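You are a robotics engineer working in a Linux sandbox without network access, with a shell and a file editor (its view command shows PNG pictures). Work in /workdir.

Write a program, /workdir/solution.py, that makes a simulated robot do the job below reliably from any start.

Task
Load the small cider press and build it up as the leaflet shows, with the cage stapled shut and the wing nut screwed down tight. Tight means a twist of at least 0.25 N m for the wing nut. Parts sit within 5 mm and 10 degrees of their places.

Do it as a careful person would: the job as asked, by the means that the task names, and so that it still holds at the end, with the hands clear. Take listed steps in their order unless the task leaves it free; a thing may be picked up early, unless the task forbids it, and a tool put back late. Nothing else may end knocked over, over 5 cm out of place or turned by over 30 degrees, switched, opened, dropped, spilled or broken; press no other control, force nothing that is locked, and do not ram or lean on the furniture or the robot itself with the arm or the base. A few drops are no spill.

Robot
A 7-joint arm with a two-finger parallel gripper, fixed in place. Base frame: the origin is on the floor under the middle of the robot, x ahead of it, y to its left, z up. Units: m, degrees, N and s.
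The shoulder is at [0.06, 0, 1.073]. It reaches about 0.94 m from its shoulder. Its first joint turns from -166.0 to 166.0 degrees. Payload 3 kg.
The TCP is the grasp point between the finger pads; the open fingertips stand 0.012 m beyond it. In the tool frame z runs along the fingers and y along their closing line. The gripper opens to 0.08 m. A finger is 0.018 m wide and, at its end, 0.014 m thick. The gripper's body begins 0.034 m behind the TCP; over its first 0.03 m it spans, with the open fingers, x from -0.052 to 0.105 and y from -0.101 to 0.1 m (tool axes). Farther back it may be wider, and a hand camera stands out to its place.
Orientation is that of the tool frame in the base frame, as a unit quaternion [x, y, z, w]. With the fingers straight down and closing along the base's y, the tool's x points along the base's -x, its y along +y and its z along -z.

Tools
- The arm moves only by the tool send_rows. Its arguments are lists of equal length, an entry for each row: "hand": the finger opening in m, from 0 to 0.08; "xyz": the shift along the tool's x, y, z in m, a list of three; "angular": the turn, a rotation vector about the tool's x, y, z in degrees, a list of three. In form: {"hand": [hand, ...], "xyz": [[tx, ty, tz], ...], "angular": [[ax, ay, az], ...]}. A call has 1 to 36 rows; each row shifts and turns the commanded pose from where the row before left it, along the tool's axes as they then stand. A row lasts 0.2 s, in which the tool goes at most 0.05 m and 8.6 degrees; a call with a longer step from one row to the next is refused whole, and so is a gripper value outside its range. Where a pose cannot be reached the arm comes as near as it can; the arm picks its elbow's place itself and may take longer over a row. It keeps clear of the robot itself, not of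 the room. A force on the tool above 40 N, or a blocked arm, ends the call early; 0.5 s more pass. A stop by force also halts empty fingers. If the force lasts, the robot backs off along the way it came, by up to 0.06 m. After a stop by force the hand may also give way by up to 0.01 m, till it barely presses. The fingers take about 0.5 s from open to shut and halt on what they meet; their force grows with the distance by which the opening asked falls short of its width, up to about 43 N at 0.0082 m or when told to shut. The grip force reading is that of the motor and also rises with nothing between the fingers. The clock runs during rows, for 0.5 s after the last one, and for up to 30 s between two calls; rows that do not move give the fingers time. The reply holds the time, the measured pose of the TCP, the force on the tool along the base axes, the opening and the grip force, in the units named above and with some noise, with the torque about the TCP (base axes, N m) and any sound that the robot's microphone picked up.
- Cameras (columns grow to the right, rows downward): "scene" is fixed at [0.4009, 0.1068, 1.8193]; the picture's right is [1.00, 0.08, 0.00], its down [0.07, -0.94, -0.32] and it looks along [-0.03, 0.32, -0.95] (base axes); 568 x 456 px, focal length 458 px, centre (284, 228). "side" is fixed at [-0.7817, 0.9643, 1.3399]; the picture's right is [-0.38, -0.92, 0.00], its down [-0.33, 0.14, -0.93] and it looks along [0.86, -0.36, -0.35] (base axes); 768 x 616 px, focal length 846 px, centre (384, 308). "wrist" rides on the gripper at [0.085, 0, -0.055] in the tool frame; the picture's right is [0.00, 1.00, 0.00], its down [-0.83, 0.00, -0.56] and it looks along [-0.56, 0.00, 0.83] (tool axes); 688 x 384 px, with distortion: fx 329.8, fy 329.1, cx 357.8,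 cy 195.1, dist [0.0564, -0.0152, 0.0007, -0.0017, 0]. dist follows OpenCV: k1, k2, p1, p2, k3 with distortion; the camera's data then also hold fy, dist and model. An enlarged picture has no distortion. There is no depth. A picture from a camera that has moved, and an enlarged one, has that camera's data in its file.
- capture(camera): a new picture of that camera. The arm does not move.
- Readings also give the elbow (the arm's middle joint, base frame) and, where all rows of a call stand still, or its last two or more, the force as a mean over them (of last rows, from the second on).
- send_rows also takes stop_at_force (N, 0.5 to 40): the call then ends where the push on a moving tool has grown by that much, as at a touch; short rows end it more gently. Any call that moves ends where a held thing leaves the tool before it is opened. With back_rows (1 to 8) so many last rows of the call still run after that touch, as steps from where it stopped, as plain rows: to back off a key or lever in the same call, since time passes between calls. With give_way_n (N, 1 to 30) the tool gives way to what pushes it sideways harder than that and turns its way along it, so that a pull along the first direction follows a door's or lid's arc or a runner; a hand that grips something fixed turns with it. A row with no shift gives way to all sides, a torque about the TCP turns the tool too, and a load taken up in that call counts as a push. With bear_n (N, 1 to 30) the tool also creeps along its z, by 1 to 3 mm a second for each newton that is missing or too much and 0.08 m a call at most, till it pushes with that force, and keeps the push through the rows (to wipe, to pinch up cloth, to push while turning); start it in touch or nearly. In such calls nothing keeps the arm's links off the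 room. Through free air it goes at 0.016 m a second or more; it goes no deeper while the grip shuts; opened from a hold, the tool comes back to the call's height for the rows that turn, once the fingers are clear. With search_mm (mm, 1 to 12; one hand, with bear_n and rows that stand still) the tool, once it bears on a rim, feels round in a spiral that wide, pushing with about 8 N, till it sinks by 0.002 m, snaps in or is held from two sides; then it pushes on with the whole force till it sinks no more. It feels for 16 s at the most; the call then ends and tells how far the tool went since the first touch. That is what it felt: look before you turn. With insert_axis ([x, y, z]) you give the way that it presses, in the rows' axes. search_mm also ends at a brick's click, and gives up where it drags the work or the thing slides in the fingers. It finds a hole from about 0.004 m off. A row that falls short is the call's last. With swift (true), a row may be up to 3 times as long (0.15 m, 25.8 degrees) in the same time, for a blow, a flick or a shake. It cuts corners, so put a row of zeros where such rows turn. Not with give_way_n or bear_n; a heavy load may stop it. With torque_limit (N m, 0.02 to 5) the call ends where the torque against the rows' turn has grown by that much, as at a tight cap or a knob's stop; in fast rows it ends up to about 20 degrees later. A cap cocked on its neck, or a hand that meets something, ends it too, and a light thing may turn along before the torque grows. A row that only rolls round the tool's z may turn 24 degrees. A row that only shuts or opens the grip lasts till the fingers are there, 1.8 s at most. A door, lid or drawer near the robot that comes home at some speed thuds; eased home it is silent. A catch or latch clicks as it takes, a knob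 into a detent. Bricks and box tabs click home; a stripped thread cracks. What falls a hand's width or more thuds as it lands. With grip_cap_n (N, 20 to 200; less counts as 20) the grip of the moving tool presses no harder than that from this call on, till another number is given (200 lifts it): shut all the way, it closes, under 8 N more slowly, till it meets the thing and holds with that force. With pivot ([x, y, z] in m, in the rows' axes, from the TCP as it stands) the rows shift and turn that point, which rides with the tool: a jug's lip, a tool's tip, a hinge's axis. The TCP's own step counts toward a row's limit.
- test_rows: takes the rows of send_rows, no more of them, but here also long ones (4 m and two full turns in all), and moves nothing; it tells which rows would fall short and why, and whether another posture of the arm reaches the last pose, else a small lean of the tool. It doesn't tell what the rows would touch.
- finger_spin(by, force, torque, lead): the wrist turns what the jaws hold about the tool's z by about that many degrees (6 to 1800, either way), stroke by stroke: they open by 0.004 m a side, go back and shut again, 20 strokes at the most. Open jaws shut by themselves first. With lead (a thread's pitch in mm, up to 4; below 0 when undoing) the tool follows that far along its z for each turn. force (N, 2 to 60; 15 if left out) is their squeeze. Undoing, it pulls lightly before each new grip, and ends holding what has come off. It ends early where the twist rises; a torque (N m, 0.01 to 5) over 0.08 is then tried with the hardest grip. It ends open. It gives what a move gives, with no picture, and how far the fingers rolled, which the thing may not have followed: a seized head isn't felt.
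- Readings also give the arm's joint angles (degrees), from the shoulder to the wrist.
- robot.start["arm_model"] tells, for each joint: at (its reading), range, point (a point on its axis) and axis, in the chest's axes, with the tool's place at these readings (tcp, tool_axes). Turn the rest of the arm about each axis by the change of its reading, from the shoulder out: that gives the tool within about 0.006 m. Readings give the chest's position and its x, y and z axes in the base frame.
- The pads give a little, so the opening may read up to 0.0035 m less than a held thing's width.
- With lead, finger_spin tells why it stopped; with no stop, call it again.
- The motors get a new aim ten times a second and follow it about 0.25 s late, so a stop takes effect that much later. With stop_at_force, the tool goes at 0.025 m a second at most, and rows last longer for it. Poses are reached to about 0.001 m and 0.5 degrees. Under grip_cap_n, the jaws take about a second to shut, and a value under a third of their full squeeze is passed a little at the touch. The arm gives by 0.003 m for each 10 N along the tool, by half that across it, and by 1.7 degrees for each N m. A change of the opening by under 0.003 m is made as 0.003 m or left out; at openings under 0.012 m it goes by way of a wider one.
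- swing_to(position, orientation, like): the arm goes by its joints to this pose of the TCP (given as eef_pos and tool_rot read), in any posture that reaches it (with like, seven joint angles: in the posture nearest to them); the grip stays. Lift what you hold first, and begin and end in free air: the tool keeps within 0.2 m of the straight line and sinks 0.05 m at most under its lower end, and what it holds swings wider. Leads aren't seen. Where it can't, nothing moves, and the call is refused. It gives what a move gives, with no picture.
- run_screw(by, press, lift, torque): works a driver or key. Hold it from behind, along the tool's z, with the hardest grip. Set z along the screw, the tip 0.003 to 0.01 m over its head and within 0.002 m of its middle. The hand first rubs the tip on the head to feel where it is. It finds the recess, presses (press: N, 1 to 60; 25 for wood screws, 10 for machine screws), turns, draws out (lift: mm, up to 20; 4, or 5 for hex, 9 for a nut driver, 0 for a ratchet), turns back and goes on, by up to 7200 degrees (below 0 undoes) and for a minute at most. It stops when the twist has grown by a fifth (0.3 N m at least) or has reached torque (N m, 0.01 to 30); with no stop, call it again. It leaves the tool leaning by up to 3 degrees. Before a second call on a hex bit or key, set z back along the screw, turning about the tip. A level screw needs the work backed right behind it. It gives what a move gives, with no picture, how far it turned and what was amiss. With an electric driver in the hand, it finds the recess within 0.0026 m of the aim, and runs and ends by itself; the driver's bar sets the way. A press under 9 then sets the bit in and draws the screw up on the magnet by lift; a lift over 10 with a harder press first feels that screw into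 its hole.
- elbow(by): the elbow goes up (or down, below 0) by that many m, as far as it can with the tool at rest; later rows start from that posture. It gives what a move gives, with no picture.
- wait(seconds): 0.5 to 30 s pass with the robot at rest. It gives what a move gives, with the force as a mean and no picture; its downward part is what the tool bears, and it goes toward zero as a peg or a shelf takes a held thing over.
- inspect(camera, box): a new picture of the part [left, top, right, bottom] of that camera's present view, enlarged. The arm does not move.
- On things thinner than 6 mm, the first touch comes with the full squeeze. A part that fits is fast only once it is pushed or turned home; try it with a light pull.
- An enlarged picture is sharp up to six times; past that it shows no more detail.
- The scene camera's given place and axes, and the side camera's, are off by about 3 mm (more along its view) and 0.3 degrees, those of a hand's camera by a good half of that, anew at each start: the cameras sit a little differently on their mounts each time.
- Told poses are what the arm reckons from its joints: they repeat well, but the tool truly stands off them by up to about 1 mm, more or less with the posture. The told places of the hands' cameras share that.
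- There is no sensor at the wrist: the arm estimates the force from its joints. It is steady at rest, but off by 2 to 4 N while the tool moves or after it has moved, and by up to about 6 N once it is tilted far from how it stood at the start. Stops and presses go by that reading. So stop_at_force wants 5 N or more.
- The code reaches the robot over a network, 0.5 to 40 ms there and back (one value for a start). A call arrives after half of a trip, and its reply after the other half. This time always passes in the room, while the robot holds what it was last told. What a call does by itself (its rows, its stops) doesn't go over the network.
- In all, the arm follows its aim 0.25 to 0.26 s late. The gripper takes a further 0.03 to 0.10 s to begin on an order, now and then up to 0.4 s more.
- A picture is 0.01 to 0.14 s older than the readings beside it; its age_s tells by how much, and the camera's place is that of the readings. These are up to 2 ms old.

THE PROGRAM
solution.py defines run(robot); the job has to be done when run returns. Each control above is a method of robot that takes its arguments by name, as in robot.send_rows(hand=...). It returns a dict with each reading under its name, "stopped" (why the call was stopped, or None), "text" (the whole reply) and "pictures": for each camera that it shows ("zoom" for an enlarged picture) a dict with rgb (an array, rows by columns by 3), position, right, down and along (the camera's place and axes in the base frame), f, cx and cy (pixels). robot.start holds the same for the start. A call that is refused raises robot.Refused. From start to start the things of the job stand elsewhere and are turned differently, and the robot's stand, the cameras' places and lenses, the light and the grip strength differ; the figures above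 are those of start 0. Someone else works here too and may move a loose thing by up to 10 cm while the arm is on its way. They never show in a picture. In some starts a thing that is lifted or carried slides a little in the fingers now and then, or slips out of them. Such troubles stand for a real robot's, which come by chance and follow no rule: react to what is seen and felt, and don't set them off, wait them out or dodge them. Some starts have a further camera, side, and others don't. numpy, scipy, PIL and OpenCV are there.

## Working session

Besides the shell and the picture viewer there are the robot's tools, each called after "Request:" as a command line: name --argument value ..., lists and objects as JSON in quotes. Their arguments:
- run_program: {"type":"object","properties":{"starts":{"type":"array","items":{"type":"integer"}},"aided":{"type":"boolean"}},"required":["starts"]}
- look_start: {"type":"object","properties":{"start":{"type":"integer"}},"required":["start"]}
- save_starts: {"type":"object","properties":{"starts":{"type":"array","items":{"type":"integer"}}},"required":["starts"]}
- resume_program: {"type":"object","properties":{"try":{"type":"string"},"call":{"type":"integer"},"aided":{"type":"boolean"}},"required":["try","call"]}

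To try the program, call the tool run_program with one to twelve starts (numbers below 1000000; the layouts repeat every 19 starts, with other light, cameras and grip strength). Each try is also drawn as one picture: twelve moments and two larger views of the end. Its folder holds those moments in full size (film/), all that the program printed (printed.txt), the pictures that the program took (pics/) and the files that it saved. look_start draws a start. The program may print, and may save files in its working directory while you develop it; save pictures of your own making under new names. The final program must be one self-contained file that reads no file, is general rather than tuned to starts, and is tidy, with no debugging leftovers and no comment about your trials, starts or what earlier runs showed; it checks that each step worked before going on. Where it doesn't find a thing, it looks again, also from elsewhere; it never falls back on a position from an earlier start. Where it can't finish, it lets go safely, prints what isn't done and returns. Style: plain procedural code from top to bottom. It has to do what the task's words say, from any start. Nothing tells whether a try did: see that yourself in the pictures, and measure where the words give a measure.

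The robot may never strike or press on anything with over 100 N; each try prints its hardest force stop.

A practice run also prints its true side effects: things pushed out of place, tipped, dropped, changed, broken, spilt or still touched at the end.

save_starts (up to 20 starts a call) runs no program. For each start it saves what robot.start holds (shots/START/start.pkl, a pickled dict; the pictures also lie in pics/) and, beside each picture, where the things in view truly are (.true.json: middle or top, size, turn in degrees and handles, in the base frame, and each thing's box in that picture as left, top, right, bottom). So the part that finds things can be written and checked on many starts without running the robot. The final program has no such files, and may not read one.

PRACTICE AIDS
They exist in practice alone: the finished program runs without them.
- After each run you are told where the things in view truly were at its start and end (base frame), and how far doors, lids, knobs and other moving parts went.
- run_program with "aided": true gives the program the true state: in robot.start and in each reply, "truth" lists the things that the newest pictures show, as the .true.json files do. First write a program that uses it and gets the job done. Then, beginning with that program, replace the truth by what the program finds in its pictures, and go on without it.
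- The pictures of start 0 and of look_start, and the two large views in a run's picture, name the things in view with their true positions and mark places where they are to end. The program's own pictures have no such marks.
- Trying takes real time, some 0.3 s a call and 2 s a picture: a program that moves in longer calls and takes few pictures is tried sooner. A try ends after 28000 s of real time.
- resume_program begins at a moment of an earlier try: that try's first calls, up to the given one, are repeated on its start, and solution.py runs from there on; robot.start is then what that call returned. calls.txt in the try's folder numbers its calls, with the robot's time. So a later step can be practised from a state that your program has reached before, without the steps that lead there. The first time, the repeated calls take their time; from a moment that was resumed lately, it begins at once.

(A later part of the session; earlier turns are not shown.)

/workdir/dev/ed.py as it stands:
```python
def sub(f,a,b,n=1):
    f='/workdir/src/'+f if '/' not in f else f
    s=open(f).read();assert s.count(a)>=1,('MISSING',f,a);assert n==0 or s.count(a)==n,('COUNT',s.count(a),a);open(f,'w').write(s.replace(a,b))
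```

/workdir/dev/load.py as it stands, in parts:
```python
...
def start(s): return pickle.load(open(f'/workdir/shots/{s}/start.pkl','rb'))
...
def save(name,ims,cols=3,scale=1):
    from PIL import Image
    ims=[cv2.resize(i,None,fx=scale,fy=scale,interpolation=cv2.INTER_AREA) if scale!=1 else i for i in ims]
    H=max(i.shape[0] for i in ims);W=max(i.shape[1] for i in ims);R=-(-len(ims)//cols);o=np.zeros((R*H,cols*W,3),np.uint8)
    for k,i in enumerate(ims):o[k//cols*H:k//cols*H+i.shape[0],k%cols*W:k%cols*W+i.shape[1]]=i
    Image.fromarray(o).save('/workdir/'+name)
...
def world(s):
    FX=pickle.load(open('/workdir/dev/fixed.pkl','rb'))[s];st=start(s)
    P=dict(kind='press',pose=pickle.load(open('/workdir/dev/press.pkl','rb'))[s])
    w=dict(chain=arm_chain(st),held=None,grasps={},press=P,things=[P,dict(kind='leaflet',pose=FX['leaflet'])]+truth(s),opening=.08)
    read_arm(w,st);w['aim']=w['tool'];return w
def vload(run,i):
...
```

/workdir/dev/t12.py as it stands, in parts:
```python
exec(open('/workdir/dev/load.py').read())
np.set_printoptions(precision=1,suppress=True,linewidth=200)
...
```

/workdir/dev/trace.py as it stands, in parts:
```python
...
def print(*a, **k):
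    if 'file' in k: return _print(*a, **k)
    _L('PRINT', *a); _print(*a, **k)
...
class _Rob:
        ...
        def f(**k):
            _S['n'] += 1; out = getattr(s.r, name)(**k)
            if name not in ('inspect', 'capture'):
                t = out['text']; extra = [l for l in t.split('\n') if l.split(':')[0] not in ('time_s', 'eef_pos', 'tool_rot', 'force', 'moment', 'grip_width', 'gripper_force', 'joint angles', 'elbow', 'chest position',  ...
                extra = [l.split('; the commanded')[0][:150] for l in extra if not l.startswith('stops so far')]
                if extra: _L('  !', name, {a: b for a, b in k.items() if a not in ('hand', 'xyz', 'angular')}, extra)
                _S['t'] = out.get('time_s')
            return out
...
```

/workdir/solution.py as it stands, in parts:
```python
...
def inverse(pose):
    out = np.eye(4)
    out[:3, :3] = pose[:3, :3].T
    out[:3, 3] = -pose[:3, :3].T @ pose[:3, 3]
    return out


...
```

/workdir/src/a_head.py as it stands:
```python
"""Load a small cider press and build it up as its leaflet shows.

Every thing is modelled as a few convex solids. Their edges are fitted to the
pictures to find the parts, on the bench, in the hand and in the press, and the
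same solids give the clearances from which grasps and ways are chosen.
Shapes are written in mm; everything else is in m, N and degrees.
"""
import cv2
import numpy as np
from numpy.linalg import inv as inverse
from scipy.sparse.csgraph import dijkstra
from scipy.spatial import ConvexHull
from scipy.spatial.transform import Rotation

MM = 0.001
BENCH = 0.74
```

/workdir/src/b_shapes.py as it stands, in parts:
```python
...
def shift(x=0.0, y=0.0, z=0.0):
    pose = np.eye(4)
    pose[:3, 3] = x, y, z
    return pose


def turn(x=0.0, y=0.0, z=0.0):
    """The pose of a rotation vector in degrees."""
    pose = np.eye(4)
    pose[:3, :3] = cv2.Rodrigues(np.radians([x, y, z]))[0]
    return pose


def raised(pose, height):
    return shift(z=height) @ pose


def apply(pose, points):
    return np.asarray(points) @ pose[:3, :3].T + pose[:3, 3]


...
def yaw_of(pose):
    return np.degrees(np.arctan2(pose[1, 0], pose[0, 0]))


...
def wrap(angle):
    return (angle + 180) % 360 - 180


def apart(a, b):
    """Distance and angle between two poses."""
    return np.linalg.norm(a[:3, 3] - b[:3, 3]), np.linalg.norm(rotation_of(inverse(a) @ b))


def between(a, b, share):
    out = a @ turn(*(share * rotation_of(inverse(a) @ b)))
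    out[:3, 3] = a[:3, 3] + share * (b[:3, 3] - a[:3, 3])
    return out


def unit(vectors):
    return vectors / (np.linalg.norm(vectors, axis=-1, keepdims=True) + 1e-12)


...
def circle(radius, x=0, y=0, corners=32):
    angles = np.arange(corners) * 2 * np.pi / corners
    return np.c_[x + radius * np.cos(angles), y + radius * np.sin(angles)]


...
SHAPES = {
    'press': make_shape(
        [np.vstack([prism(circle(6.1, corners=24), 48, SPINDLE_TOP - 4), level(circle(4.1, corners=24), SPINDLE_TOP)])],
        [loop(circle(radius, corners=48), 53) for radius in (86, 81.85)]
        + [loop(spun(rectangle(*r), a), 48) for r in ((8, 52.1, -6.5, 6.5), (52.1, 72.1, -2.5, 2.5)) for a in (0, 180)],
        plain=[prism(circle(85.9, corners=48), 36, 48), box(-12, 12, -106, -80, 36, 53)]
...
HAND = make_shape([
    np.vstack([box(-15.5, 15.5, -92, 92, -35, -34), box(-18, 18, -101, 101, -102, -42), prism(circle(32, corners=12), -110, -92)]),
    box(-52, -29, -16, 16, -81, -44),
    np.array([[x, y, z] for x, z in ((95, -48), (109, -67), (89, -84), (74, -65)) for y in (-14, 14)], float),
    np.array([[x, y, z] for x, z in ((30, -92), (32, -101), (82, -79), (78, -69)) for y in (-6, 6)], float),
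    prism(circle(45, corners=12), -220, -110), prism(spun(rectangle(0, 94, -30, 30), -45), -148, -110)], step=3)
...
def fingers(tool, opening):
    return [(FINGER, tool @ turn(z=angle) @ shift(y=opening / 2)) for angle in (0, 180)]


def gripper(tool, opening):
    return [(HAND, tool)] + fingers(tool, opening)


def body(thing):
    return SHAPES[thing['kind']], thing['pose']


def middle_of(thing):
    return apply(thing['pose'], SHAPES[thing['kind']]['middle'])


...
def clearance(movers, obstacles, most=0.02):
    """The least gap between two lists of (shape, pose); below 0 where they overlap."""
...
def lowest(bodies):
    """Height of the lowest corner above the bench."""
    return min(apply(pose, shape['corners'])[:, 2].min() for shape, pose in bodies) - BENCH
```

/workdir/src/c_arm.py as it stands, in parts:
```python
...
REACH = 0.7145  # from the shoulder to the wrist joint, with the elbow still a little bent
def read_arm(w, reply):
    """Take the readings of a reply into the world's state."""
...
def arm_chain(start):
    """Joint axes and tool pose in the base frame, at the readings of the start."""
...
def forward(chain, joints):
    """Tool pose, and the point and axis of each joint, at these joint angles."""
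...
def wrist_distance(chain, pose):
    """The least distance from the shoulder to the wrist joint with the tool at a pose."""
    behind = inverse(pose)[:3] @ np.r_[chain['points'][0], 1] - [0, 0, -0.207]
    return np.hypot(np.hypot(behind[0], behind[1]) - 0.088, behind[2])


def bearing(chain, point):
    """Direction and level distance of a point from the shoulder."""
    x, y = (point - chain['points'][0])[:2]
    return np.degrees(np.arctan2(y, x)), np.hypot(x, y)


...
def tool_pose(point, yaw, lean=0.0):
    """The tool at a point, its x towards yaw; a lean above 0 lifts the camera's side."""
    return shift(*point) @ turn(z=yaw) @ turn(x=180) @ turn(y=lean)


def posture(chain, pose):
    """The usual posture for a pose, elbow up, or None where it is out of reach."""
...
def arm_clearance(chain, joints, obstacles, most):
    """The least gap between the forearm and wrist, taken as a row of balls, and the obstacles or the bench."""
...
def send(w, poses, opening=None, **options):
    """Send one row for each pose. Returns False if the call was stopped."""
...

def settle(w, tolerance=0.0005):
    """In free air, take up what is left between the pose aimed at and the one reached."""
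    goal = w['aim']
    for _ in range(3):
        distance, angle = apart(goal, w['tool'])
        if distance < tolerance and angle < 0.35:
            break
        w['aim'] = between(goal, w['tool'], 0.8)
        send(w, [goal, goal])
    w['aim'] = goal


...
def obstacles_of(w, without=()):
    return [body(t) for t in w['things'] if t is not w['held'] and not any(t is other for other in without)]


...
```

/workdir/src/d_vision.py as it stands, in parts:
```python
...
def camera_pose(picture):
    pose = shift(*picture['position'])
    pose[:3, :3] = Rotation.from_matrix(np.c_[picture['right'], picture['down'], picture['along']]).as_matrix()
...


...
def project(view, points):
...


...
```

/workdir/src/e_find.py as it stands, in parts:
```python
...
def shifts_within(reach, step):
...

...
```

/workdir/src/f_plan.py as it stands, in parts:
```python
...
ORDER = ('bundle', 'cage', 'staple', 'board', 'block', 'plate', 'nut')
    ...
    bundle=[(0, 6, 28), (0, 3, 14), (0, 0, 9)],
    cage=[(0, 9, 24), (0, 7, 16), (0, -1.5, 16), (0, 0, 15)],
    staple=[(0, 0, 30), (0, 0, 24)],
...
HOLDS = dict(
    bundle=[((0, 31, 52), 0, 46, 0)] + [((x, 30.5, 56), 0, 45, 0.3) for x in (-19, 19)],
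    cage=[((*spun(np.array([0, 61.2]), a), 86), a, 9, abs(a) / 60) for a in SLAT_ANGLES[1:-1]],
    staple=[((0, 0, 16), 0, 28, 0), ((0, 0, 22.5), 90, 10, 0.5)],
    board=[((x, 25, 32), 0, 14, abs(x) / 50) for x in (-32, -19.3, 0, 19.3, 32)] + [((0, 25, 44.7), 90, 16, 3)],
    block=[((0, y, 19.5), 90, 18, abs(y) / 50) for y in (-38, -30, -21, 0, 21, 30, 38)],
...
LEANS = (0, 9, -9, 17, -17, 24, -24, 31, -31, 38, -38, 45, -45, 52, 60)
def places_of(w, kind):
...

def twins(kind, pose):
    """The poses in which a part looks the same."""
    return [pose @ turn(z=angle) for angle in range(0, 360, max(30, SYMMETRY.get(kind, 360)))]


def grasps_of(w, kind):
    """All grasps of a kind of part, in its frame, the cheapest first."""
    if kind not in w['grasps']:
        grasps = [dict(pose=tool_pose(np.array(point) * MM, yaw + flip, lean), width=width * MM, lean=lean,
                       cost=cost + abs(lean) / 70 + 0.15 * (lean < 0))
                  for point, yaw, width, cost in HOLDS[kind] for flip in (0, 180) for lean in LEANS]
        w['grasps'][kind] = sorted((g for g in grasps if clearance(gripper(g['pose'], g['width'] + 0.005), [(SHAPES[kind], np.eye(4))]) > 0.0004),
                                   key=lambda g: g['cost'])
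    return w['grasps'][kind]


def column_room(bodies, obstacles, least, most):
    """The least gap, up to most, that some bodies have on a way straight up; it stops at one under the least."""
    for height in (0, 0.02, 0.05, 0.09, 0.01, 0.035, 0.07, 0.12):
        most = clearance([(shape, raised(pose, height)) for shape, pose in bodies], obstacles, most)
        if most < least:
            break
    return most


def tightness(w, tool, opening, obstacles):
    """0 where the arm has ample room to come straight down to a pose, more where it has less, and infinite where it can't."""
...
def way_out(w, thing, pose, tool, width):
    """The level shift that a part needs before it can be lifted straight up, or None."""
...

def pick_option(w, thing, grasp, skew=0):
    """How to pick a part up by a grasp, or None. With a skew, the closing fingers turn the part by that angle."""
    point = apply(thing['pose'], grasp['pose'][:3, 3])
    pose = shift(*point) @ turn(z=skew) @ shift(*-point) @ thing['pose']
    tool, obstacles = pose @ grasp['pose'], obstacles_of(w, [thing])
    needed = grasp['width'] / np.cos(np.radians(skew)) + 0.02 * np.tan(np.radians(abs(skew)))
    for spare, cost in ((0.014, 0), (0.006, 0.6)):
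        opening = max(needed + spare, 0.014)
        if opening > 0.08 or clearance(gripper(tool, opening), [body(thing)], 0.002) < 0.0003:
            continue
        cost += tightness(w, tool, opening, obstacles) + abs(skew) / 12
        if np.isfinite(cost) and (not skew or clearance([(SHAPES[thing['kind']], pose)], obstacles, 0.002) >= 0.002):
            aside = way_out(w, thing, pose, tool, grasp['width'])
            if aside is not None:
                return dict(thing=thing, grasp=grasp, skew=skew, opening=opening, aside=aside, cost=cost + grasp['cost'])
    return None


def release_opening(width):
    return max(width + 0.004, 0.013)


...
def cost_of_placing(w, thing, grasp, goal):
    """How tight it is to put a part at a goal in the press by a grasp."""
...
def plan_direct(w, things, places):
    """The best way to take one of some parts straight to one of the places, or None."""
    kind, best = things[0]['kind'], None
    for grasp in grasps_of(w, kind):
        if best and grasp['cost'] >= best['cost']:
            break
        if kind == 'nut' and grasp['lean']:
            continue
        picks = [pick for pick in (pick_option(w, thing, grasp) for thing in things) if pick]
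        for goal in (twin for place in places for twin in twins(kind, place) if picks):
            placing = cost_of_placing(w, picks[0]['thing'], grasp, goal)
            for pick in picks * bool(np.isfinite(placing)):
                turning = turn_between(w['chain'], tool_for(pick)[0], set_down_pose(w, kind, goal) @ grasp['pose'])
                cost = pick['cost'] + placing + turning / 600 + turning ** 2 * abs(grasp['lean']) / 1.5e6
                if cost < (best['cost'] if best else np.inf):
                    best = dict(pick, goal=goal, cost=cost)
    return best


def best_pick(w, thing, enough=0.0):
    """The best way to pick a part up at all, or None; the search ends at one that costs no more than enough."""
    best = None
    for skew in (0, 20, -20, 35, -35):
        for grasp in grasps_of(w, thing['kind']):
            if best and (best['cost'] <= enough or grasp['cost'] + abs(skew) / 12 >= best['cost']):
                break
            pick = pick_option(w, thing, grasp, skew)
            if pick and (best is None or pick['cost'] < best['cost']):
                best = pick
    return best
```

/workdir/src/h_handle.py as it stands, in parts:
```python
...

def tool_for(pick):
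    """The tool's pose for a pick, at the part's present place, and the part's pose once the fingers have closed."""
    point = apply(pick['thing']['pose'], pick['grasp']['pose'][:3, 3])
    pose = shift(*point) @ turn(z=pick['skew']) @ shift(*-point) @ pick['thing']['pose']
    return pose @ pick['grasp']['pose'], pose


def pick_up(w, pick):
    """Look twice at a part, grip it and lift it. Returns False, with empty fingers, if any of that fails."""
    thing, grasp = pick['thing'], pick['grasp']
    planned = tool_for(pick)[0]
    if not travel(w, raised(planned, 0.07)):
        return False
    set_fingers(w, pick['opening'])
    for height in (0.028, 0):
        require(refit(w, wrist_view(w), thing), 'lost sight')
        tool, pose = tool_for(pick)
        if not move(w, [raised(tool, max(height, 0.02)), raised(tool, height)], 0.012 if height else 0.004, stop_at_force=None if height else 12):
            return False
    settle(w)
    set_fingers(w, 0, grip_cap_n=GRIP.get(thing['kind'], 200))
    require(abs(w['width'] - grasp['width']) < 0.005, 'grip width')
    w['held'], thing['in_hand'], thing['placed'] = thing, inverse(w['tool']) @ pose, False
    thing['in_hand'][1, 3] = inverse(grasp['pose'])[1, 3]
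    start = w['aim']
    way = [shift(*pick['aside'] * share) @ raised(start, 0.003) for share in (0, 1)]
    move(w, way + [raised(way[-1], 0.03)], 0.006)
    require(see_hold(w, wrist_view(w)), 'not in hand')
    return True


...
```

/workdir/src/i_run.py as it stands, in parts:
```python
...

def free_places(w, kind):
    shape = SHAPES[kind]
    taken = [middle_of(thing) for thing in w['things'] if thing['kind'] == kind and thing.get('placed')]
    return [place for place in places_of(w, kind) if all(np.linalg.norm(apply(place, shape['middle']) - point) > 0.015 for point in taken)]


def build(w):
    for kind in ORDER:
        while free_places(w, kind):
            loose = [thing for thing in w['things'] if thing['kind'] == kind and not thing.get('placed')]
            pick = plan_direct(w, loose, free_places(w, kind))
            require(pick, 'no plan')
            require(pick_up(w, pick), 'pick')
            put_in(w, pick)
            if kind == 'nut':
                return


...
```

View /workdir/a.png

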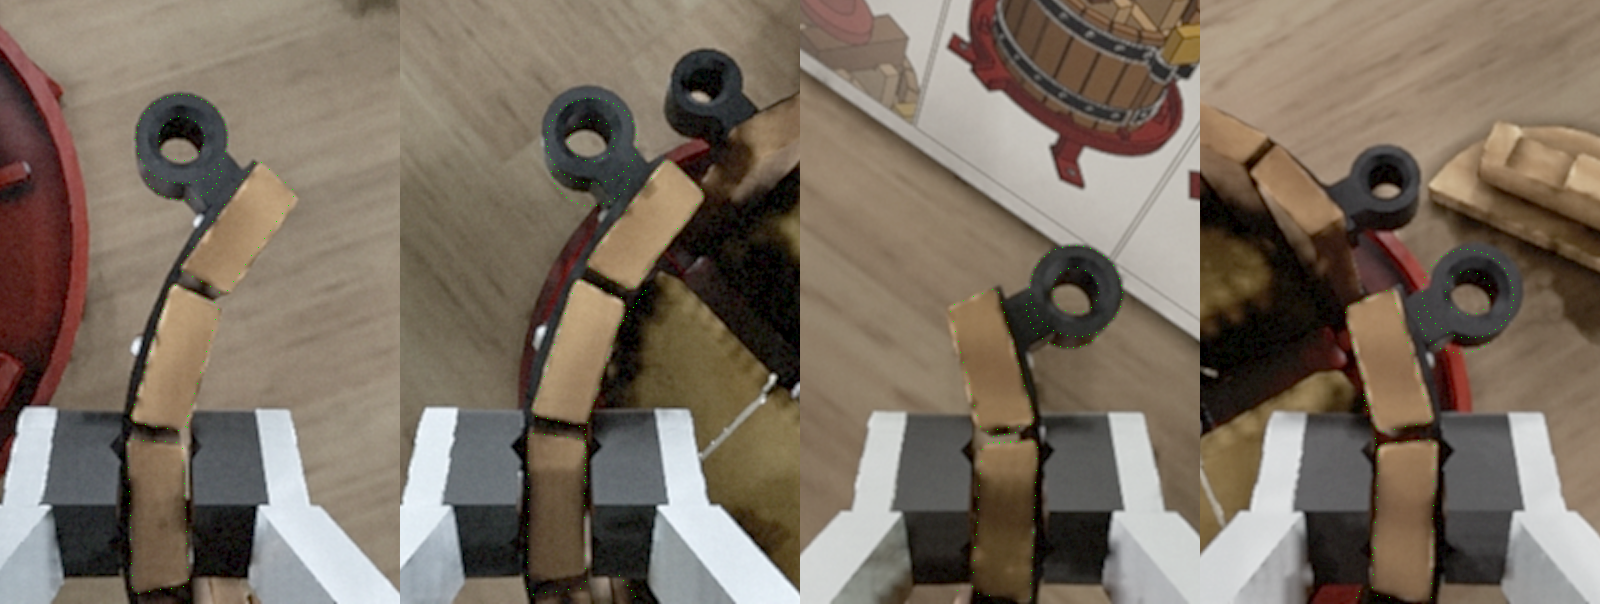

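```bash
cd /workdir && python3 - <<'E'
exec(open('dev/ed.py').read())
sub('c_arm.py','''def settle(w, tolerance=0.0005):
    """In free air, take up what is left between the pose aimed at and the one reached."""
    goal = w['aim']
    for _ in range(3):
        distance, angle = apart(goal, w['tool'])
        if distance < tolerance and angle < 0.35:
            break
        w['aim'] = between(goal, w['tool'], 0.8)
        send(w, [goal, goal])
    w['aim'] = goal
''','''def settle(w):
    """In free air, take up what is left between the pose aimed at and the one reached."""
    goal = w['aim']
    for _ in range(2):
        distance, angle = apart(goal, w['tool'])
        if distance < 0.0006 and angle < 0.45:
            break
        w['aim'] = between(goal, w['tool'], 0.8)
        if not send(w, [goal, goal], stop_at_force=8):
            break
''')
sub('f_plan.py','cage=[(0, 9, 24), (0, 7, 16), (0, -1.5, 16), (0, 0, 15)]','cage=[(0, 8, 24), (0, 6, 16), (0, -2, 15), (0, -2, 7), (0, 0, 6.5)]')
sub('f_plan.py','a, 9, abs(a) / 60)','a, 9, abs(a) / 40)')
s=open('src/f_plan.py').read();i=s.index('def grasps_of');j=s.index('def column_room')
s=s[:i]+'''def grasps_of(w, kind):
    """All grasps of a kind of part, in its frame, the cheapest first. A cage half should be seen along its longer side."""
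    if kind not in w['grasps']:
        shape, grasps = SHAPES[kind], []
        for (point, yaw, width, cost), flip, lean in product(HOLDS[kind], (0, 180), LEANS):
            pose = tool_pose(np.array(point) * MM, yaw + flip, lean)
            behind = max(0, (pose[:3, 3] - shape['middle']) @ turn(z=yaw + flip)[:3, 0]) * (kind == 'cage')
            if clearance(gripper(pose, (width + 5) * MM), [(shape, np.eye(4))]) > 0.0004:
                grasps.append(dict(pose=pose, width=width * MM, lean=lean, cost=cost + abs(lean) / 70 + 0.15 * (lean < 0) + behind / 0.008))
        w['grasps'][kind] = sorted(grasps, key=lambda grasp: grasp['cost'])
    return w['grasps'][kind]


'''+s[j:]
i=s.index('def pick_option');j=s.index('def release_opening')
s=s[:i]+'''def gripped(thing, grasp, skew):
    """A part's pose once the fingers have closed on it, turning it by the skew."""
    point = apply(thing['pose'], grasp['pose'][:3, 3])
    return shift(*point) @ turn(z=skew) @ shift(*-point) @ thing['pose']


def tool_for(pick):
    return gripped(pick['thing'], pick['grasp'], pick['skew']) @ pick['grasp']['pose']


def pick_option(w, thing, grasp, skew=0):
    """How to pick a part up by a grasp, or None."""
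    pose, obstacles = gripped(thing, grasp, skew), obstacles_of(w, [thing])
    tool = pose @ grasp['pose']
    needed = grasp['width'] / np.cos(np.radians(skew)) + 0.02 * np.tan(np.radians(abs(skew)))
    for spare, cost in ((0.014, 0), (0.006, 0.6)):
        opening = max(needed + spare, 0.014)
        if opening > 0.08 or wrist_distance(w['chain'], tool) > REACH or clearance(gripper(tool, opening), [body(thing)], 0.002) < 0.0003:
            continue
        cost += tightness(w, tool, opening, obstacles) + abs(skew) / 12
        swept = [(SHAPES[thing['kind']], gripped(thing, grasp, share * skew)) for share in (0.33, 0.67, 1) if skew]
        if np.isfinite(cost) and clearance(swept, obstacles, 0.002) >= 0.002:
            aside = way_out(w, thing, pose, tool, grasp['width'])
            if aside is not None:
                return dict(thing=thing, grasp=grasp, skew=skew, opening=opening, aside=aside, cost=cost + grasp['cost'])
    return None


'''+s[j:]
s=s.replace("tool_for(pick)[0]","tool_for(pick)").replace("(0, 20, -20, 35, -35)","(0, 20, -20, 35, -35, 48, -48, 58, -58)")
s+='''

def best_placings(w, thing, places):
    """The few cheapest (cost, grasp) for putting a part into the press, wherever it comes from."""
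    found = []
    for grasp in grasps_of(w, thing['kind']):
        if len(found) > 3 and grasp['cost'] > found[3][0]:
            break
        if thing['kind'] != 'nut' or not grasp['lean']:
            cost = grasp['cost'] + min(cost_of_placing(w, thing, grasp, twin) for place in places for twin in twins(thing['kind'], place)[:2])
            found = sorted(found + [(cost, grasp)] * bool(np.isfinite(cost)), key=lambda f: f[0])
    return [(cost, grasp) for cost, grasp in found[:4] if cost < found[0][0] + 1]


def built_up_to(w, kind):
    """The world as it will be when it is the turn of a kind of part."""
    done = ORDER[:ORDER.index(kind)]
    things = [thing for thing in w['things'] if thing['kind'] not in done]
    return dict(w, things=things + [dict(kind=k, pose=place, placed=True) for k in done for place in places_of(w, k)])


def spot_on_bench(w, thing, grasp_pose, width):
    """A free pose on the bench at which a part can be set down, and from which it is well taken to the press; or None."""
    kind, shape, chain = thing['kind'], SHAPES[thing['kind']], w['chain']
    later, obstacles = built_up_to(w, kind), obstacles_of(w, [thing])
    later['things'] = [other for other in later['things'] if other is not thing]
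    placings = best_placings(later, thing, free_places(w, kind))
    now = w['tool'] @ thing['in_hand'] if thing is w['held'] else thing['pose']
    choices = []
    for point in shifts_within(0.6, 0.035) + w['press']['pose'][:3, 3]:
        radius, from_press = bearing(chain, point)[1], np.linalg.norm(point - w['press']['pose'][:3, 3])
        if 0.42 < radius < 0.76 and from_press > 0.2 and cv2.pointPolygonTest(w['bench'], point[:2], True) > shape['radius'] - 0.02:
            for angle in range(0, 360, 20):
                pose = shift(*point) @ turn(z=yaw_of(now) + angle) @ shift(*-shape['middle'][:2])
                choices.append((3 * np.linalg.norm(pose[:2, 3] - now[:2, 3]) + 4 * abs(radius - 0.58) + abs(wrap(angle)) / 200, pose))
    best = np.inf, None
    for cost, pose in sorted(choices, key=lambda c: c[0]):
        if cost > best[0] - 1:
            break
        if clearance([(shape, pose)], obstacles, 0.035) >= 0.035:
            picks = [(placing - grasp['cost'], pick_option(later, dict(kind=kind, pose=pose), grasp)) for placing, grasp in placings]
            cost += min([placing + pick['cost'] - placings[0][0] for placing, pick in picks if pick], default=np.inf)
            if cost < best[0]:
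                cost += tightness(w, pose @ grasp_pose, width + 0.012, obstacles)
                best = min(best, (cost, pose), key=lambda c: c[0])
    return best[1]
'''
s=s.replace('''def twins(kind''','''def free_places(w, kind):
    taken = [middle_of(thing) for thing in w['things'] if thing['kind'] == kind and thing.get('placed')]
    return [place for place in places_of(w, kind)
            if all(np.linalg.norm(apply(place, SHAPES[kind]['middle']) - point) > 0.015 for point in taken)]


def loose(w, kinds=ORDER):
    return [thing for thing in w['things'] if thing['kind'] in kinds and not thing.get('placed')]


def twins(kind''')
open('src/f_plan.py','w').write(s)
sub('a_head.py','import cv2\n','from itertools import product\n\nimport cv2\n')
s=open('dev/load.py').read()
s=s.replace("    read_arm(w,st);w['aim']=w['tool'];return w","    w['bench']=cv2.convexHull(np.vstack([apply(t['pose'],SHAPES[t['kind']]['corners'])[:,:2] for t in w['things']]).astype(np.float32))\n    read_arm(w,st);w['aim']=w['tool'];return w")
open('dev/load.py','w').write(s)
E
cat > dev/t7.py <<'E'
exec(open('/workdir/dev/load.py').read())
import time,multiprocessing as mp
def one(s):
    w=world(s);line=f'{s}:';t0=time.time()
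    def stage(t,tag):
        t1=time.time();b=best_pick(w,t,1.5);t2=time.time()
        if not b:return f" [{tag} {t['kind']} NOPICK {t2-t1:.0f}s]"
        sp=spot_on_bench(w,t,b['grasp']['pose'],b['grasp']['width'])
        o=f" [{tag} {t['kind']} {b['cost']:.1f}/{b['grasp']['lean']}/{b['skew']} {t2-t1:.0f}s+{time.time()-t2:.0f}s "+('NOSPOT]' if sp is None else f"d{apart(sp,t['pose'])[0]:.2f}]")
        if sp is not None:t['pose']=sp
        return o
    for kind in ORDER:
        if kind in('bundle','cage'):
            for t in loose(w,('board','block','plate','nut')):
                if np.linalg.norm((middle_of(t)-w['press']['pose'][:3,3])[:2])<.33 and not best_pick(built_up_to(w,t['kind']),t,6):line+=stage(t,'early')
        for _ in range(5):
            places=free_places(w,kind)
            if not places:break
            things=loose(w,[kind]);p=plan_direct(w,things,places)
            if p:
                t=p['thing'];t['pose']=p['goal'];t['placed']=True
                if p['cost']>2.5 or kind=='cage':line+=f" {kind[:2]}{p['cost']:.1f}/{p['grasp']['lean']}"+(f"@{p['grasp']['pose'][0,3]/MM:.0f}" if kind=='cage' else '')+('A' if p['aside'].any() else '')
            else: line+=stage(things[0],'')
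    print(line,f'{time.time()-t0:.0f}s',flush=True)
S=[int(a) for a in sys.argv[1:]] or range(19)
with mp.Pool(2) as p:p.map(one,S,1)
E
python3 - <<'E'
s=open('/workdir/src/i_run.py').read();i=s.index('def free_places');j=s.index('def build');open('/workdir/src/i_run.py','w').write(s[:i]+s[j:])
s=open('/workdir/src/h_handle.py').read();i=s.index('def tool_for');j=s.index('def pick_up');open('/workdir/src/h_handle.py','w').write(s[:i]+s[j:])
E
export OMP_NUM_THREADS=1 OPENBLAS_NUM_THREADS=1; timeout 575 python3 dev/t7.py
```

```text
1: ca0.8/52@0 ca6.4/45@38 bo4.8/24 48s
0: ca0.8/52@0 [ cage 0.0/0/0 0s+1s d0.18] ca2.6/45@0 bo2.8/24 [ board 3.7/52/-35 5s+2s d0.34] bo3.0/24 56s
2: [ bundle 0.9/31/0 0s+1s d0.31] ca3.0/60@-52 ca6.4/45@38 bo4.5/24 41s
3: ca0.9/52@0 ca1.8/45@0 bo2.5/24 [ board 0.0/0/0 0s+1s d0.04] bo3.9/24 40s
4: bu3.3/17 ca0.8/52@0 ca2.9/45@0 bo2.8/24 bo3.5/24A 44s
5: ca0.8/52@0 ca7.4/52@52 [ board 0.0/0/0 0s+1s d0.20] bo2.8/24 42s
7: ca1.3/52@0 ca3.6/45@20 bo3.7/24 [ nut 1.9/-17/0 0s+0s d0.16] 38s
6: [early block NOPICK 1s] [early block NOPICK 1s] ca0.7/52@0 ca2.9/45@0 [ block NOPICK 5s] [ block NOPICK 4s] [ block NOPICK 4s] [ block NOPICK 4s] 65s
8: [early board 3.7/9/35 6s+3s d0.22] ca0.8/52@0 ca2.6/45@-20 [ staple 0.6/9/0 0s+0s d0.19] bo2.6/24 bo4.4/-31 bl4.0/-9 [ block 4.0/45/35 0s+2s d0.25] 55s
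9: ca2.0/52@0 ca5.2/45@-20 [ board 4.7/17/-48 7s+2s d0.26] bo2.8/24 bl6.7/24 53s
10: bu4.2/-17 ca1.5/45@0 ca2.4/52@20 bo2.6/24 bo2.9/24 30s
11: ca2.1/-45@20 ca5.5/52@-20 st5.9/52 bo3.2/24 [ board 0.9/0/0 0s+1s d0.20] bo3.4/24 42s
12: ca0.9/52@0 ca2.6/-45@0 bo3.8/24 46s
13: ca1.1/52@0 ca3.5/-45@-52 bo3.9/24 33s
14: ca1.1/52@0 ca3.1/-45@-38 bo3.1/24 46s
15: ca1.4/52@0 ca2.0/45@0 bo2.6/24 bo2.9/24 43s
16: ca0.9/52@0 ca4.5/-45@-20 [ board 1.0/-9/0 0s+2s d0.22] bo3.2/24 [ block 2.6/38/20 0s+3s d0.24] 48s
17: ca1.7/52@0 ca5.3/45@-20 bo3.7/24 bo4.3/24 [ nut 1.0/-9/0 0s+0s d0.21] 40s
18: bu2.8/17 ca1.9/52@20 [ cage 1.1/-9/0 0s+1s d0.23] ca3.6/45@0 bo2.6/24 43s
```

```bash
cd /workdir && cat > dev/t13.py <<'E'
exec(open('/workdir/dev/load.py').read())
w=built_up_to(world(8),'staple');ch=w['chain']
for t in loose(w,['staple']):
    print('staple',bearing(ch,middle_of(t)),wrap(yaw_of(t['pose'])-bearing(ch,middle_of(t))[0]))
    for g in grasps_of(w,'staple'):
        p=pick_option(w,t,g)
        if p:print('  ',round(yaw_of(g['pose'])),g['lean'],round(p['cost'],1),[round(float(cost_of_placing(w,t,g,tw)),1) for pl in places_of(w,'staple') for tw in twins('staple',pl)],posture(ch,tool_for(p)).round())
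w=world(6);ch=w['chain'];t=max(loose(w,['block']),key=lambda t:bearing(ch,middle_of(t))[1])
print(bearing(ch,middle_of(t)),wrap(yaw_of(t['pose'])-bearing(ch,middle_of(t))[0]),apply(inverse(w['things'][1]['pose']),middle_of(t)),yaw_of(inverse(w['things'][1]['pose'])@t['pose']))
w=built_up_to(w,'block');ob=obstacles_of(w,[t]);n=0
for sk in (35,-35,48,-48,58,-58):
    for g in grasps_of(w,'block'):
        T=gripped(t,g,sk)@g['pose'];op=g['width']/np.cos(np.radians(sk))+.02*np.tan(np.radians(abs(sk)))+.006
        if wrist_distance(ch,T)<REACH and abs(g['pose'][1,3])>.035 and n<14:
            n+=1;print(sk,(g['pose'][:3,3]/MM).round(),g['lean'],round(op,3),'self',round(clearance(gripper(T,op),[body(t)],.002),4),'hand',round(column_room([(HAND,T)],ob,-1,.02),4),'low',round(lowest(fingers(T,op)),4),round(lowest([(HAND,T)]),4),tightness(w,T,op,ob))
E
export OMP_NUM_THREADS=1 OPENBLAS_NUM_THREADS=1; python3 dev/t13.py | sed 's/np.float64//g'
```

```text
staple ((23.601082865877967), (0.7420703538075079)) -88.60108286587797
   0 0 0.0 [0.0, 1.5, 0.1, 1.5] [ 24.  57.   0.  74.   0.  49. -91.]
   180 0 0.0 [1.5, 0.0, 1.5, 0.1] [24. 57.  0. 74.  0. 49. 89.]
   0 9 0.1 [0.0, 0.3, 0.0, 0.3] [ 26.  57.  -0.  74. -11.  50. -82.]
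   180 9 0.1 [0.3, 0.0, 0.3, 0.0] [22. 57.  0. 73. 11. 51. 80.]
   0 17 0.5 [inf, 0.3, inf, 0.3] [ 27.  58.  -1.  73. -21.  52. -75.]
   180 17 0.5 [0.3, inf, 0.3, inf] [20. 58.  1. 72. 20. 53. 73.]
   0 -9 0.3 [0.1, inf, 0.5, inf] [  22.   57.    0.   73.   11.   51. -100.]
   180 -9 0.4 [inf, 0.1, inf, 0.5] [ 26.  57.  -0.  74. -11.  50.  98.]
   0 24 0.7 [inf, 0.3, inf, 0.3] [ 29.  59.  -1.  71. -28.  55. -69.]
   180 24 0.7 [0.3, inf, 0.3, inf] [18. 59.  1. 70. 28. 57. 67.]
   0 -17 0.7 [0.3, inf, inf, inf] [  20.   58.    1.   72.   20.   53. -107.]
   180 -17 0.9 [inf, 0.3, inf, inf] [ 27.  58.  -1.  73. -21.  52. 105.]
   0 31 0.8 [inf, 0.4, inf, 0.4] [ 31.  60.  -2.  69. -35.  59. -64.]
   180 31 0.8 [0.4, inf, 0.4, inf] [16. 61.  1. 67. 34. 61. 63.]
   0 -24 0.8 [0.3, inf, inf, inf] [  18.   59.    1.   70.   28.   57. -113.]
   180 -24 1.4 [inf, 0.3, inf, inf] [ 29.  59.  -1.  71. -28.  55. 111.]
   90 0 0.5 [inf, inf, inf, inf] [  24.   56.    0.   74.    0.   50. -181.]
   -90 0 0.5 [inf, inf, inf, inf] [24. 56.  0. 74.  0. 50. -1.]
   0 38 0.8 [inf, 0.3, inf, 0.3] [ 33.  62.  -2.  66. -41.  63. -60.]
   180 38 0.8 [0.3, inf, 0.3, inf] [15. 64.  2. 64. 40. 66. 59.]
   0 -31 1.0 [0.4, inf, inf, inf] [  16.   61.    1.   67.   34.   61. -117.]
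   90 9 0.6 [inf, inf, inf, inf] [  24.   52.    0.   85.    0.   34. -182.]
   -90 9 1.0 [inf, inf, inf, inf] [24. 63. -0. 59. -0. 67. -1.]
   0 45 0.8 [inf, 0.1, inf, 0.1] [ 34.  65.  -2.  63. -47.  68. -57.]
   0 -38 1.0 [0.3, inf, inf, inf] [  15.   64.    2.   64.   40.   66. -121.]
   0 52 0.8 [inf, 0.0, inf, 0.0] [ 36.  68.  -2.  60. -52.  74. -55.]
   90 17 1.1 [inf, inf, inf, inf] [  24.   50.    0.   92.    1.   21. -182.]
   90 -9 1.1 [inf, inf, inf, inf] [  24.   63.   -0.   59.   -0.   67. -181.]
   -90 -9 0.8 [inf, inf, inf, inf] [24. 52.  0. 85.  0. 34. -2.]
   90 24 2.1 [inf, inf, inf, inf] [  24.   50.    0.   96.    2.   10. -183.]
   0 60 1.0 [inf, 0.0, inf, 0.0] [ 38.  72.  -2.  54. -57.  80. -54.]
   -90 -17 1.2 [inf, inf, inf, inf] [24. 50.  0. 92.  1. 21. -2.]
   90 31 3.1 [inf, inf, inf, inf] [  23.   50.    1.  100.    4.   -1. -185.]
   -90 -24 2.2 [inf, inf, inf, inf] [24. 50.  0. 96.  2. 10. -3.]
   90 38 4.1 [inf, inf, inf, inf] [  22.   52.    2.  102.    2.  -11. -185.]
   -90 -31 3.2 [inf, inf, inf, inf] [ 23.  50.   1. 100.   4.  -1.  -5.]
   90 45 5.0 [inf, inf, inf, inf] [  20.   54.    4.  102.    2.  -21. -186.]
   -90 -38 4.2 [inf, inf, inf, inf] [ 22.  52.   2. 102.   2. -11.  -5.]
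   -90 -45 5.2 [inf, inf, inf, inf] [ 20.  54.   4. 102.   2. -21.  -6.]
staple ((23.71402471813214), (0.7984148107343702)) -88.71402471813214
   90 9 0.6 [inf, inf, inf, inf] [  24.   64.    0.   62.    0.   45. -181.]
   90 17 0.7 [inf, inf, inf, inf] [  24.   60.    0.   73.    1.   30. -182.]
   -90 -9 0.8 [inf, inf, inf, inf] [24. 64.  0. 62.  0. 45. -1.]
   90 24 1.4 [inf, inf, inf, inf] [  24.   58.    0.   79.    1.   19. -183.]
   -90 -17 0.9 [inf, inf, inf, inf] [24. 60.  0. 73.  1. 30. -2.]
   90 31 2.8 [inf, inf, inf, inf] [  24.   58.    0.   83.    3.    8. -184.]
   -90 -24 1.5 [inf, inf, inf, inf] [24. 58.  0. 79.  1. 19. -3.]
   -90 -31 2.5 [inf, inf, inf, inf] [24. 58.  0. 83.  3.  8. -4.]
   -90 -38 3.5 [inf, inf, inf, inf] [23. 59.  1. 86.  3. -3. -5.]
   -90 -45 4.5 [inf, inf, inf, inf] [ 22.  61.   3.  87.   2. -13.  -5.]
((69.76369387959086), (0.8612494561647049)) -37.763693879590846 [-0.28434468 -0.10327494  0.01000756] 80.39768544790361
-35 [  0. -38.  20.] 17 0.042 self 0.0016 hand 0.02 low 0.0061 0.0464 inf
-35 [  0. -38.  20.] 24 0.042 self 0.0012 hand 0.02 low 0.0058 0.0385 inf
-35 [  0. -38.  20.] -17 0.042 self 0.0016 hand 0.02 low 0.0061 0.0376 inf
-35 [  0. -38.  20.] 31 0.042 self 0.0009 hand 0.02 low 0.0058 0.0304 inf
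-35 [  0. -38.  20.] -24 0.042 self 0.0012 hand 0.02 low 0.0058 0.0247 inf
-35 [  0. -38.  20.] 38 0.042 self 0.0007 hand 0.0178 low 0.0059 0.0222 inf
-35 [  0. -38.  20.] -31 0.042 self 0.0009 hand 0.02 low 0.0058 0.0117 inf
-35 [  0. -38.  20.] 45 0.042 self 0.0006 hand 0.0006 low 0.0063 0.0138 inf
-35 [  0. -38.  20.] -38 0.042 self 0.0007 hand 0.0123 low 0.0059 -0.0012 inf
-35 [  0. -38.  20.] 52 0.042 self 0.0004 hand -0.0129 low 0.0064 0.0056 inf
-35 [  0. -38.  20.] -45 0.042 self 0.0006 hand 0.0006 low 0.0063 -0.0137 inf
-35 [  0. -38.  20.] 60 0.042 self 0.0003 hand -0.0215 low 0.0069 -0.0035 inf
-48 [  0. -38.  20.] 17 0.055 self 0.0009 hand 0.02 low 0.0061 0.0464 inf
-48 [  0. -38.  20.] 24 0.055 self 0.0004 hand 0.02 low 0.0058 0.0385 inf
```

View /workdir/shots/6/pics/000_scene.png

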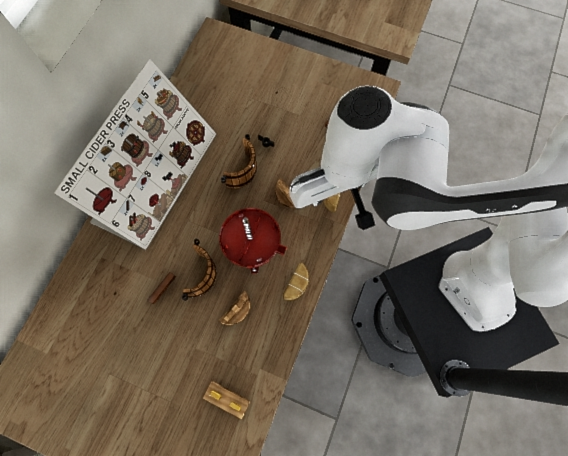

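```bash
cd /workdir && cat > dev/t13.py <<'E'
exec(open('/workdir/dev/load.py').read())
w=world(6);ch=w['chain'];t=max(loose(w,['block']),key=lambda t:bearing(ch,middle_of(t))[1])
w=built_up_to(w,'block');ob=obstacles_of(w,[t]);n=0
print(ch['limits'].T)
for sk in (-35,-48):
    for g in grasps_of(w,'block'):
        T=gripped(t,g,sk)@g['pose'];op=g['width']/np.cos(np.radians(sk))+.02*np.tan(np.radians(abs(sk)))+.006
        if wrist_distance(ch,T)<REACH and abs(g['pose'][1,3])>.035 and abs(g['lean'])<35:
            j=posture(ch,T);print(sk,g['lean'],[round(wrist_distance(ch,raised(T,h)),3) for h in(0,.1)],None if j is None else (j.round(),round(arm_clearance(ch,j,ob,.05),3),round(arm_clearance(ch,j,ob[1:2],.05),3)),posture(ch,raised(T,.07)) is None)
E
export OMP_NUM_THREADS=1 OPENBLAS_NUM_THREADS=1; python3 dev/t13.py | sed 's/np.float64//g'
```

```text
[[-164.  -99. -164.    6. -164.  -33. -209.]
 [ 164.   99.  164.  174.  164.  179.  119.]]
-35 17 [(0.711), (0.698)] None True
-35 24 [(0.696), (0.681)] None True
-35 -17 [(0.711), (0.698)] (array([ 67.,  77.,   0.,  45.,   8.,  43., -25.]), (-0.038), 0.038) False
-35 31 [(0.685), (0.666)] None True
-35 -24 [(0.696), (0.681)] (array([ 67.,  72.,   1.,  56.,  15.,  30., -31.]), (-0.039), 0.038) False
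-35 -31 [(0.685), (0.666)] (array([ 67.,  71.,   2.,  62.,  25.,  20., -41.]), (-0.051), 0.038) False
-48 17 [(0.708), (0.695)] (array([  67.,   76.,    0.,   47.,    3.,   40., -188.]), (-0.031), 0.038) False
-48 24 [(0.693), (0.677)] (array([  67.,   72.,    0.,   58.,    5.,   27., -191.]), (-0.035), 0.038) False
-48 -17 [(0.708), (0.695)] (array([67., 76.,  0., 47.,  3., 40., -8.]), (-0.031), 0.038) False
-48 31 [(0.681), (0.662)] (array([  67.,   70.,    1.,   64.,   10.,   15., -195.]), (-0.053), 0.038) False
-48 -24 [(0.693), (0.677)] (array([ 67.,  72.,   0.,  58.,   5.,  27., -11.]), (-0.035), 0.038) False
-48 -31 [(0.681), (0.662)] (array([ 67.,  70.,   1.,  64.,  10.,  15., -15.]), (-0.053), 0.038) False
```

```bash
cd /workdir && cat >> dev/t13.py <<'E'
j=np.array([67.,72.,0.,58.,5.,27.,-11.]);_,P,A=forward(ch,j);print(P.round(3),w['press']['pose'][:3,3],middle_of(t))
print([(k['kind'],round(arm_clearance(ch,j,[body(k)],.05),3)) for k in w['things']])
E
export OMP_NUM_THREADS=1 OPENBLAS_NUM_THREADS=1; python3 dev/t13.py | sed 's/np.float64//g' | tail -9; ls runs/003_start0 | head -40 | tr '\n' ' '
```

```text
-48 -31 [(0.681), (0.662)] (array([ 67.,  70.,   1.,  64.,  10.,  15., -15.]), (-0.053), 0.038) False
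[[ 0.06  -0.     1.073]
 [ 0.06  -0.     1.073]
 [ 0.177  0.277  1.171]
 [ 0.187  0.3    1.092]
 [ 0.323  0.62   0.908]
 [ 0.323  0.62   0.908]
 [ 0.373  0.732  0.844]] [0.38890873 0.53033009 0.74      ] [0.358 0.808 0.75 ]
[('press', (-0.041)), ('leaflet', 0.038), ('block', 0.05), ('block', 0.05), ('plate', 0.05), ('nut', 0.05), ('holder', 0.05), ('bundle', (-0.003)), ('bundle', (0.015)), ('cage', (-0.034)), ('cage', (-0.008)), ('staple', (0.041)), ('staple', (-0.028)), ('board', (-0.039)), ('board', (-0.007))]
calls.txt f0.pkl f0.png f1.pkl f1.png f2.pkl f2.png f3.pkl f3.png film.png g0.pkl g0.png g1.pkl g1.png g2.pkl g2.png printed.txt solution.py 
```

```bash
cd /workdir && cat > dev/t14.py <<'E'
exec(open('/workdir/dev/load.py').read())
ims=[]
BALLS=np.array([[0,0,.052],[0,.075,.058],[.07,.08,.048],[.135,.065,.048],[.19,.015,.062],[.27,0,.06]])
for s,c in ((1,'scene'),(6,'scene'),(1,'side'),(3,'side'),(0,'side'),(8,'scene')):
    st=start(s)
    if c not in st['pictures']:continue
    ch=arm_chain(st);p=st['pictures'][c];v=dict(pose=camera_pose(p),f=p['f'],centre=np.array([p['cx'],p['cy']]))
    _,P,A=forward(ch,np.array(st['joint angles']));im=cv2.resize(p['rgb'],None,fx=2,fy=2)
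    print(A[5].round(2),A[4].round(2),unit(P[4]-P[3]).round(2),A[6].round(2),st['joint angles'])
    B=[(P[4]-a*A[4]+b*A[5],r) for a,b,r in BALLS]+[(P[6]-h*A[6],.05) for h in (.09,.145)]
    for q,r in B:
        u=project(v,q)*2;cv2.circle(im,tuple(int(x) for x in u),int(2*r*v['f']/apply(inverse(v['pose']),q)[2]),(255,0,0),1)
    u=(project(v,P[4])*2).astype(int);im=np.pad(im,((300,300),(300,300),(0,0)));ims.append(im[max(0,u[1]+60):u[1]+540,max(0,u[0]+60):u[0]+540])
save('a.png',[i for i in ims if i.size],3);print('ok')
E
python3 dev/t14.py
```

```text
[0.1  0.99 0.  ] [ 0.93 -0.09 -0.34] [ 0.99 -0.1  -0.14] [-0.  0. -1.] [-5.0, -13.6, -0.9, 123.6, -0.2, 70.1, -5.9]
[-0.84  0.54 -0.  ] [ 0.51  0.79 -0.35] [ 0.55  0.82 -0.15] [ 0.  0. -1.] [61.7, -23.9, -6.1, 134.5, -2.7, 69.2, 57.0]
[0.1  0.99 0.  ] [ 0.93 -0.09 -0.34] [ 0.99 -0.1  -0.14] [-0.  0. -1.] [-5.0, -13.6, -0.9, 123.6, -0.2, 70.1, -5.9]
[-0.82  0.58 -0.  ] [ 0.53  0.75 -0.39] [ 0.57  0.8  -0.18] [-0. -0. -1.] [54.0, -19.2, 0.9, 131.9, 0.3, 67.4, 54.7]
[-0.97  0.23 -0.  ] [ 0.22  0.94 -0.26] [ 0.22  0.97 -0.05] [ 0. -0. -1.] [74.9, -32.6, 2.6, 137.4, 1.4, 75.2, 76.7]
[-0.31  0.95  0.  ] [ 0.9   0.3  -0.31] [ 0.94  0.32 -0.1 ] [-0.  0. -1.] [17.1, -38.0, 2.1, 146.1, 1.4, 72.0, 18.5]
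ok
```

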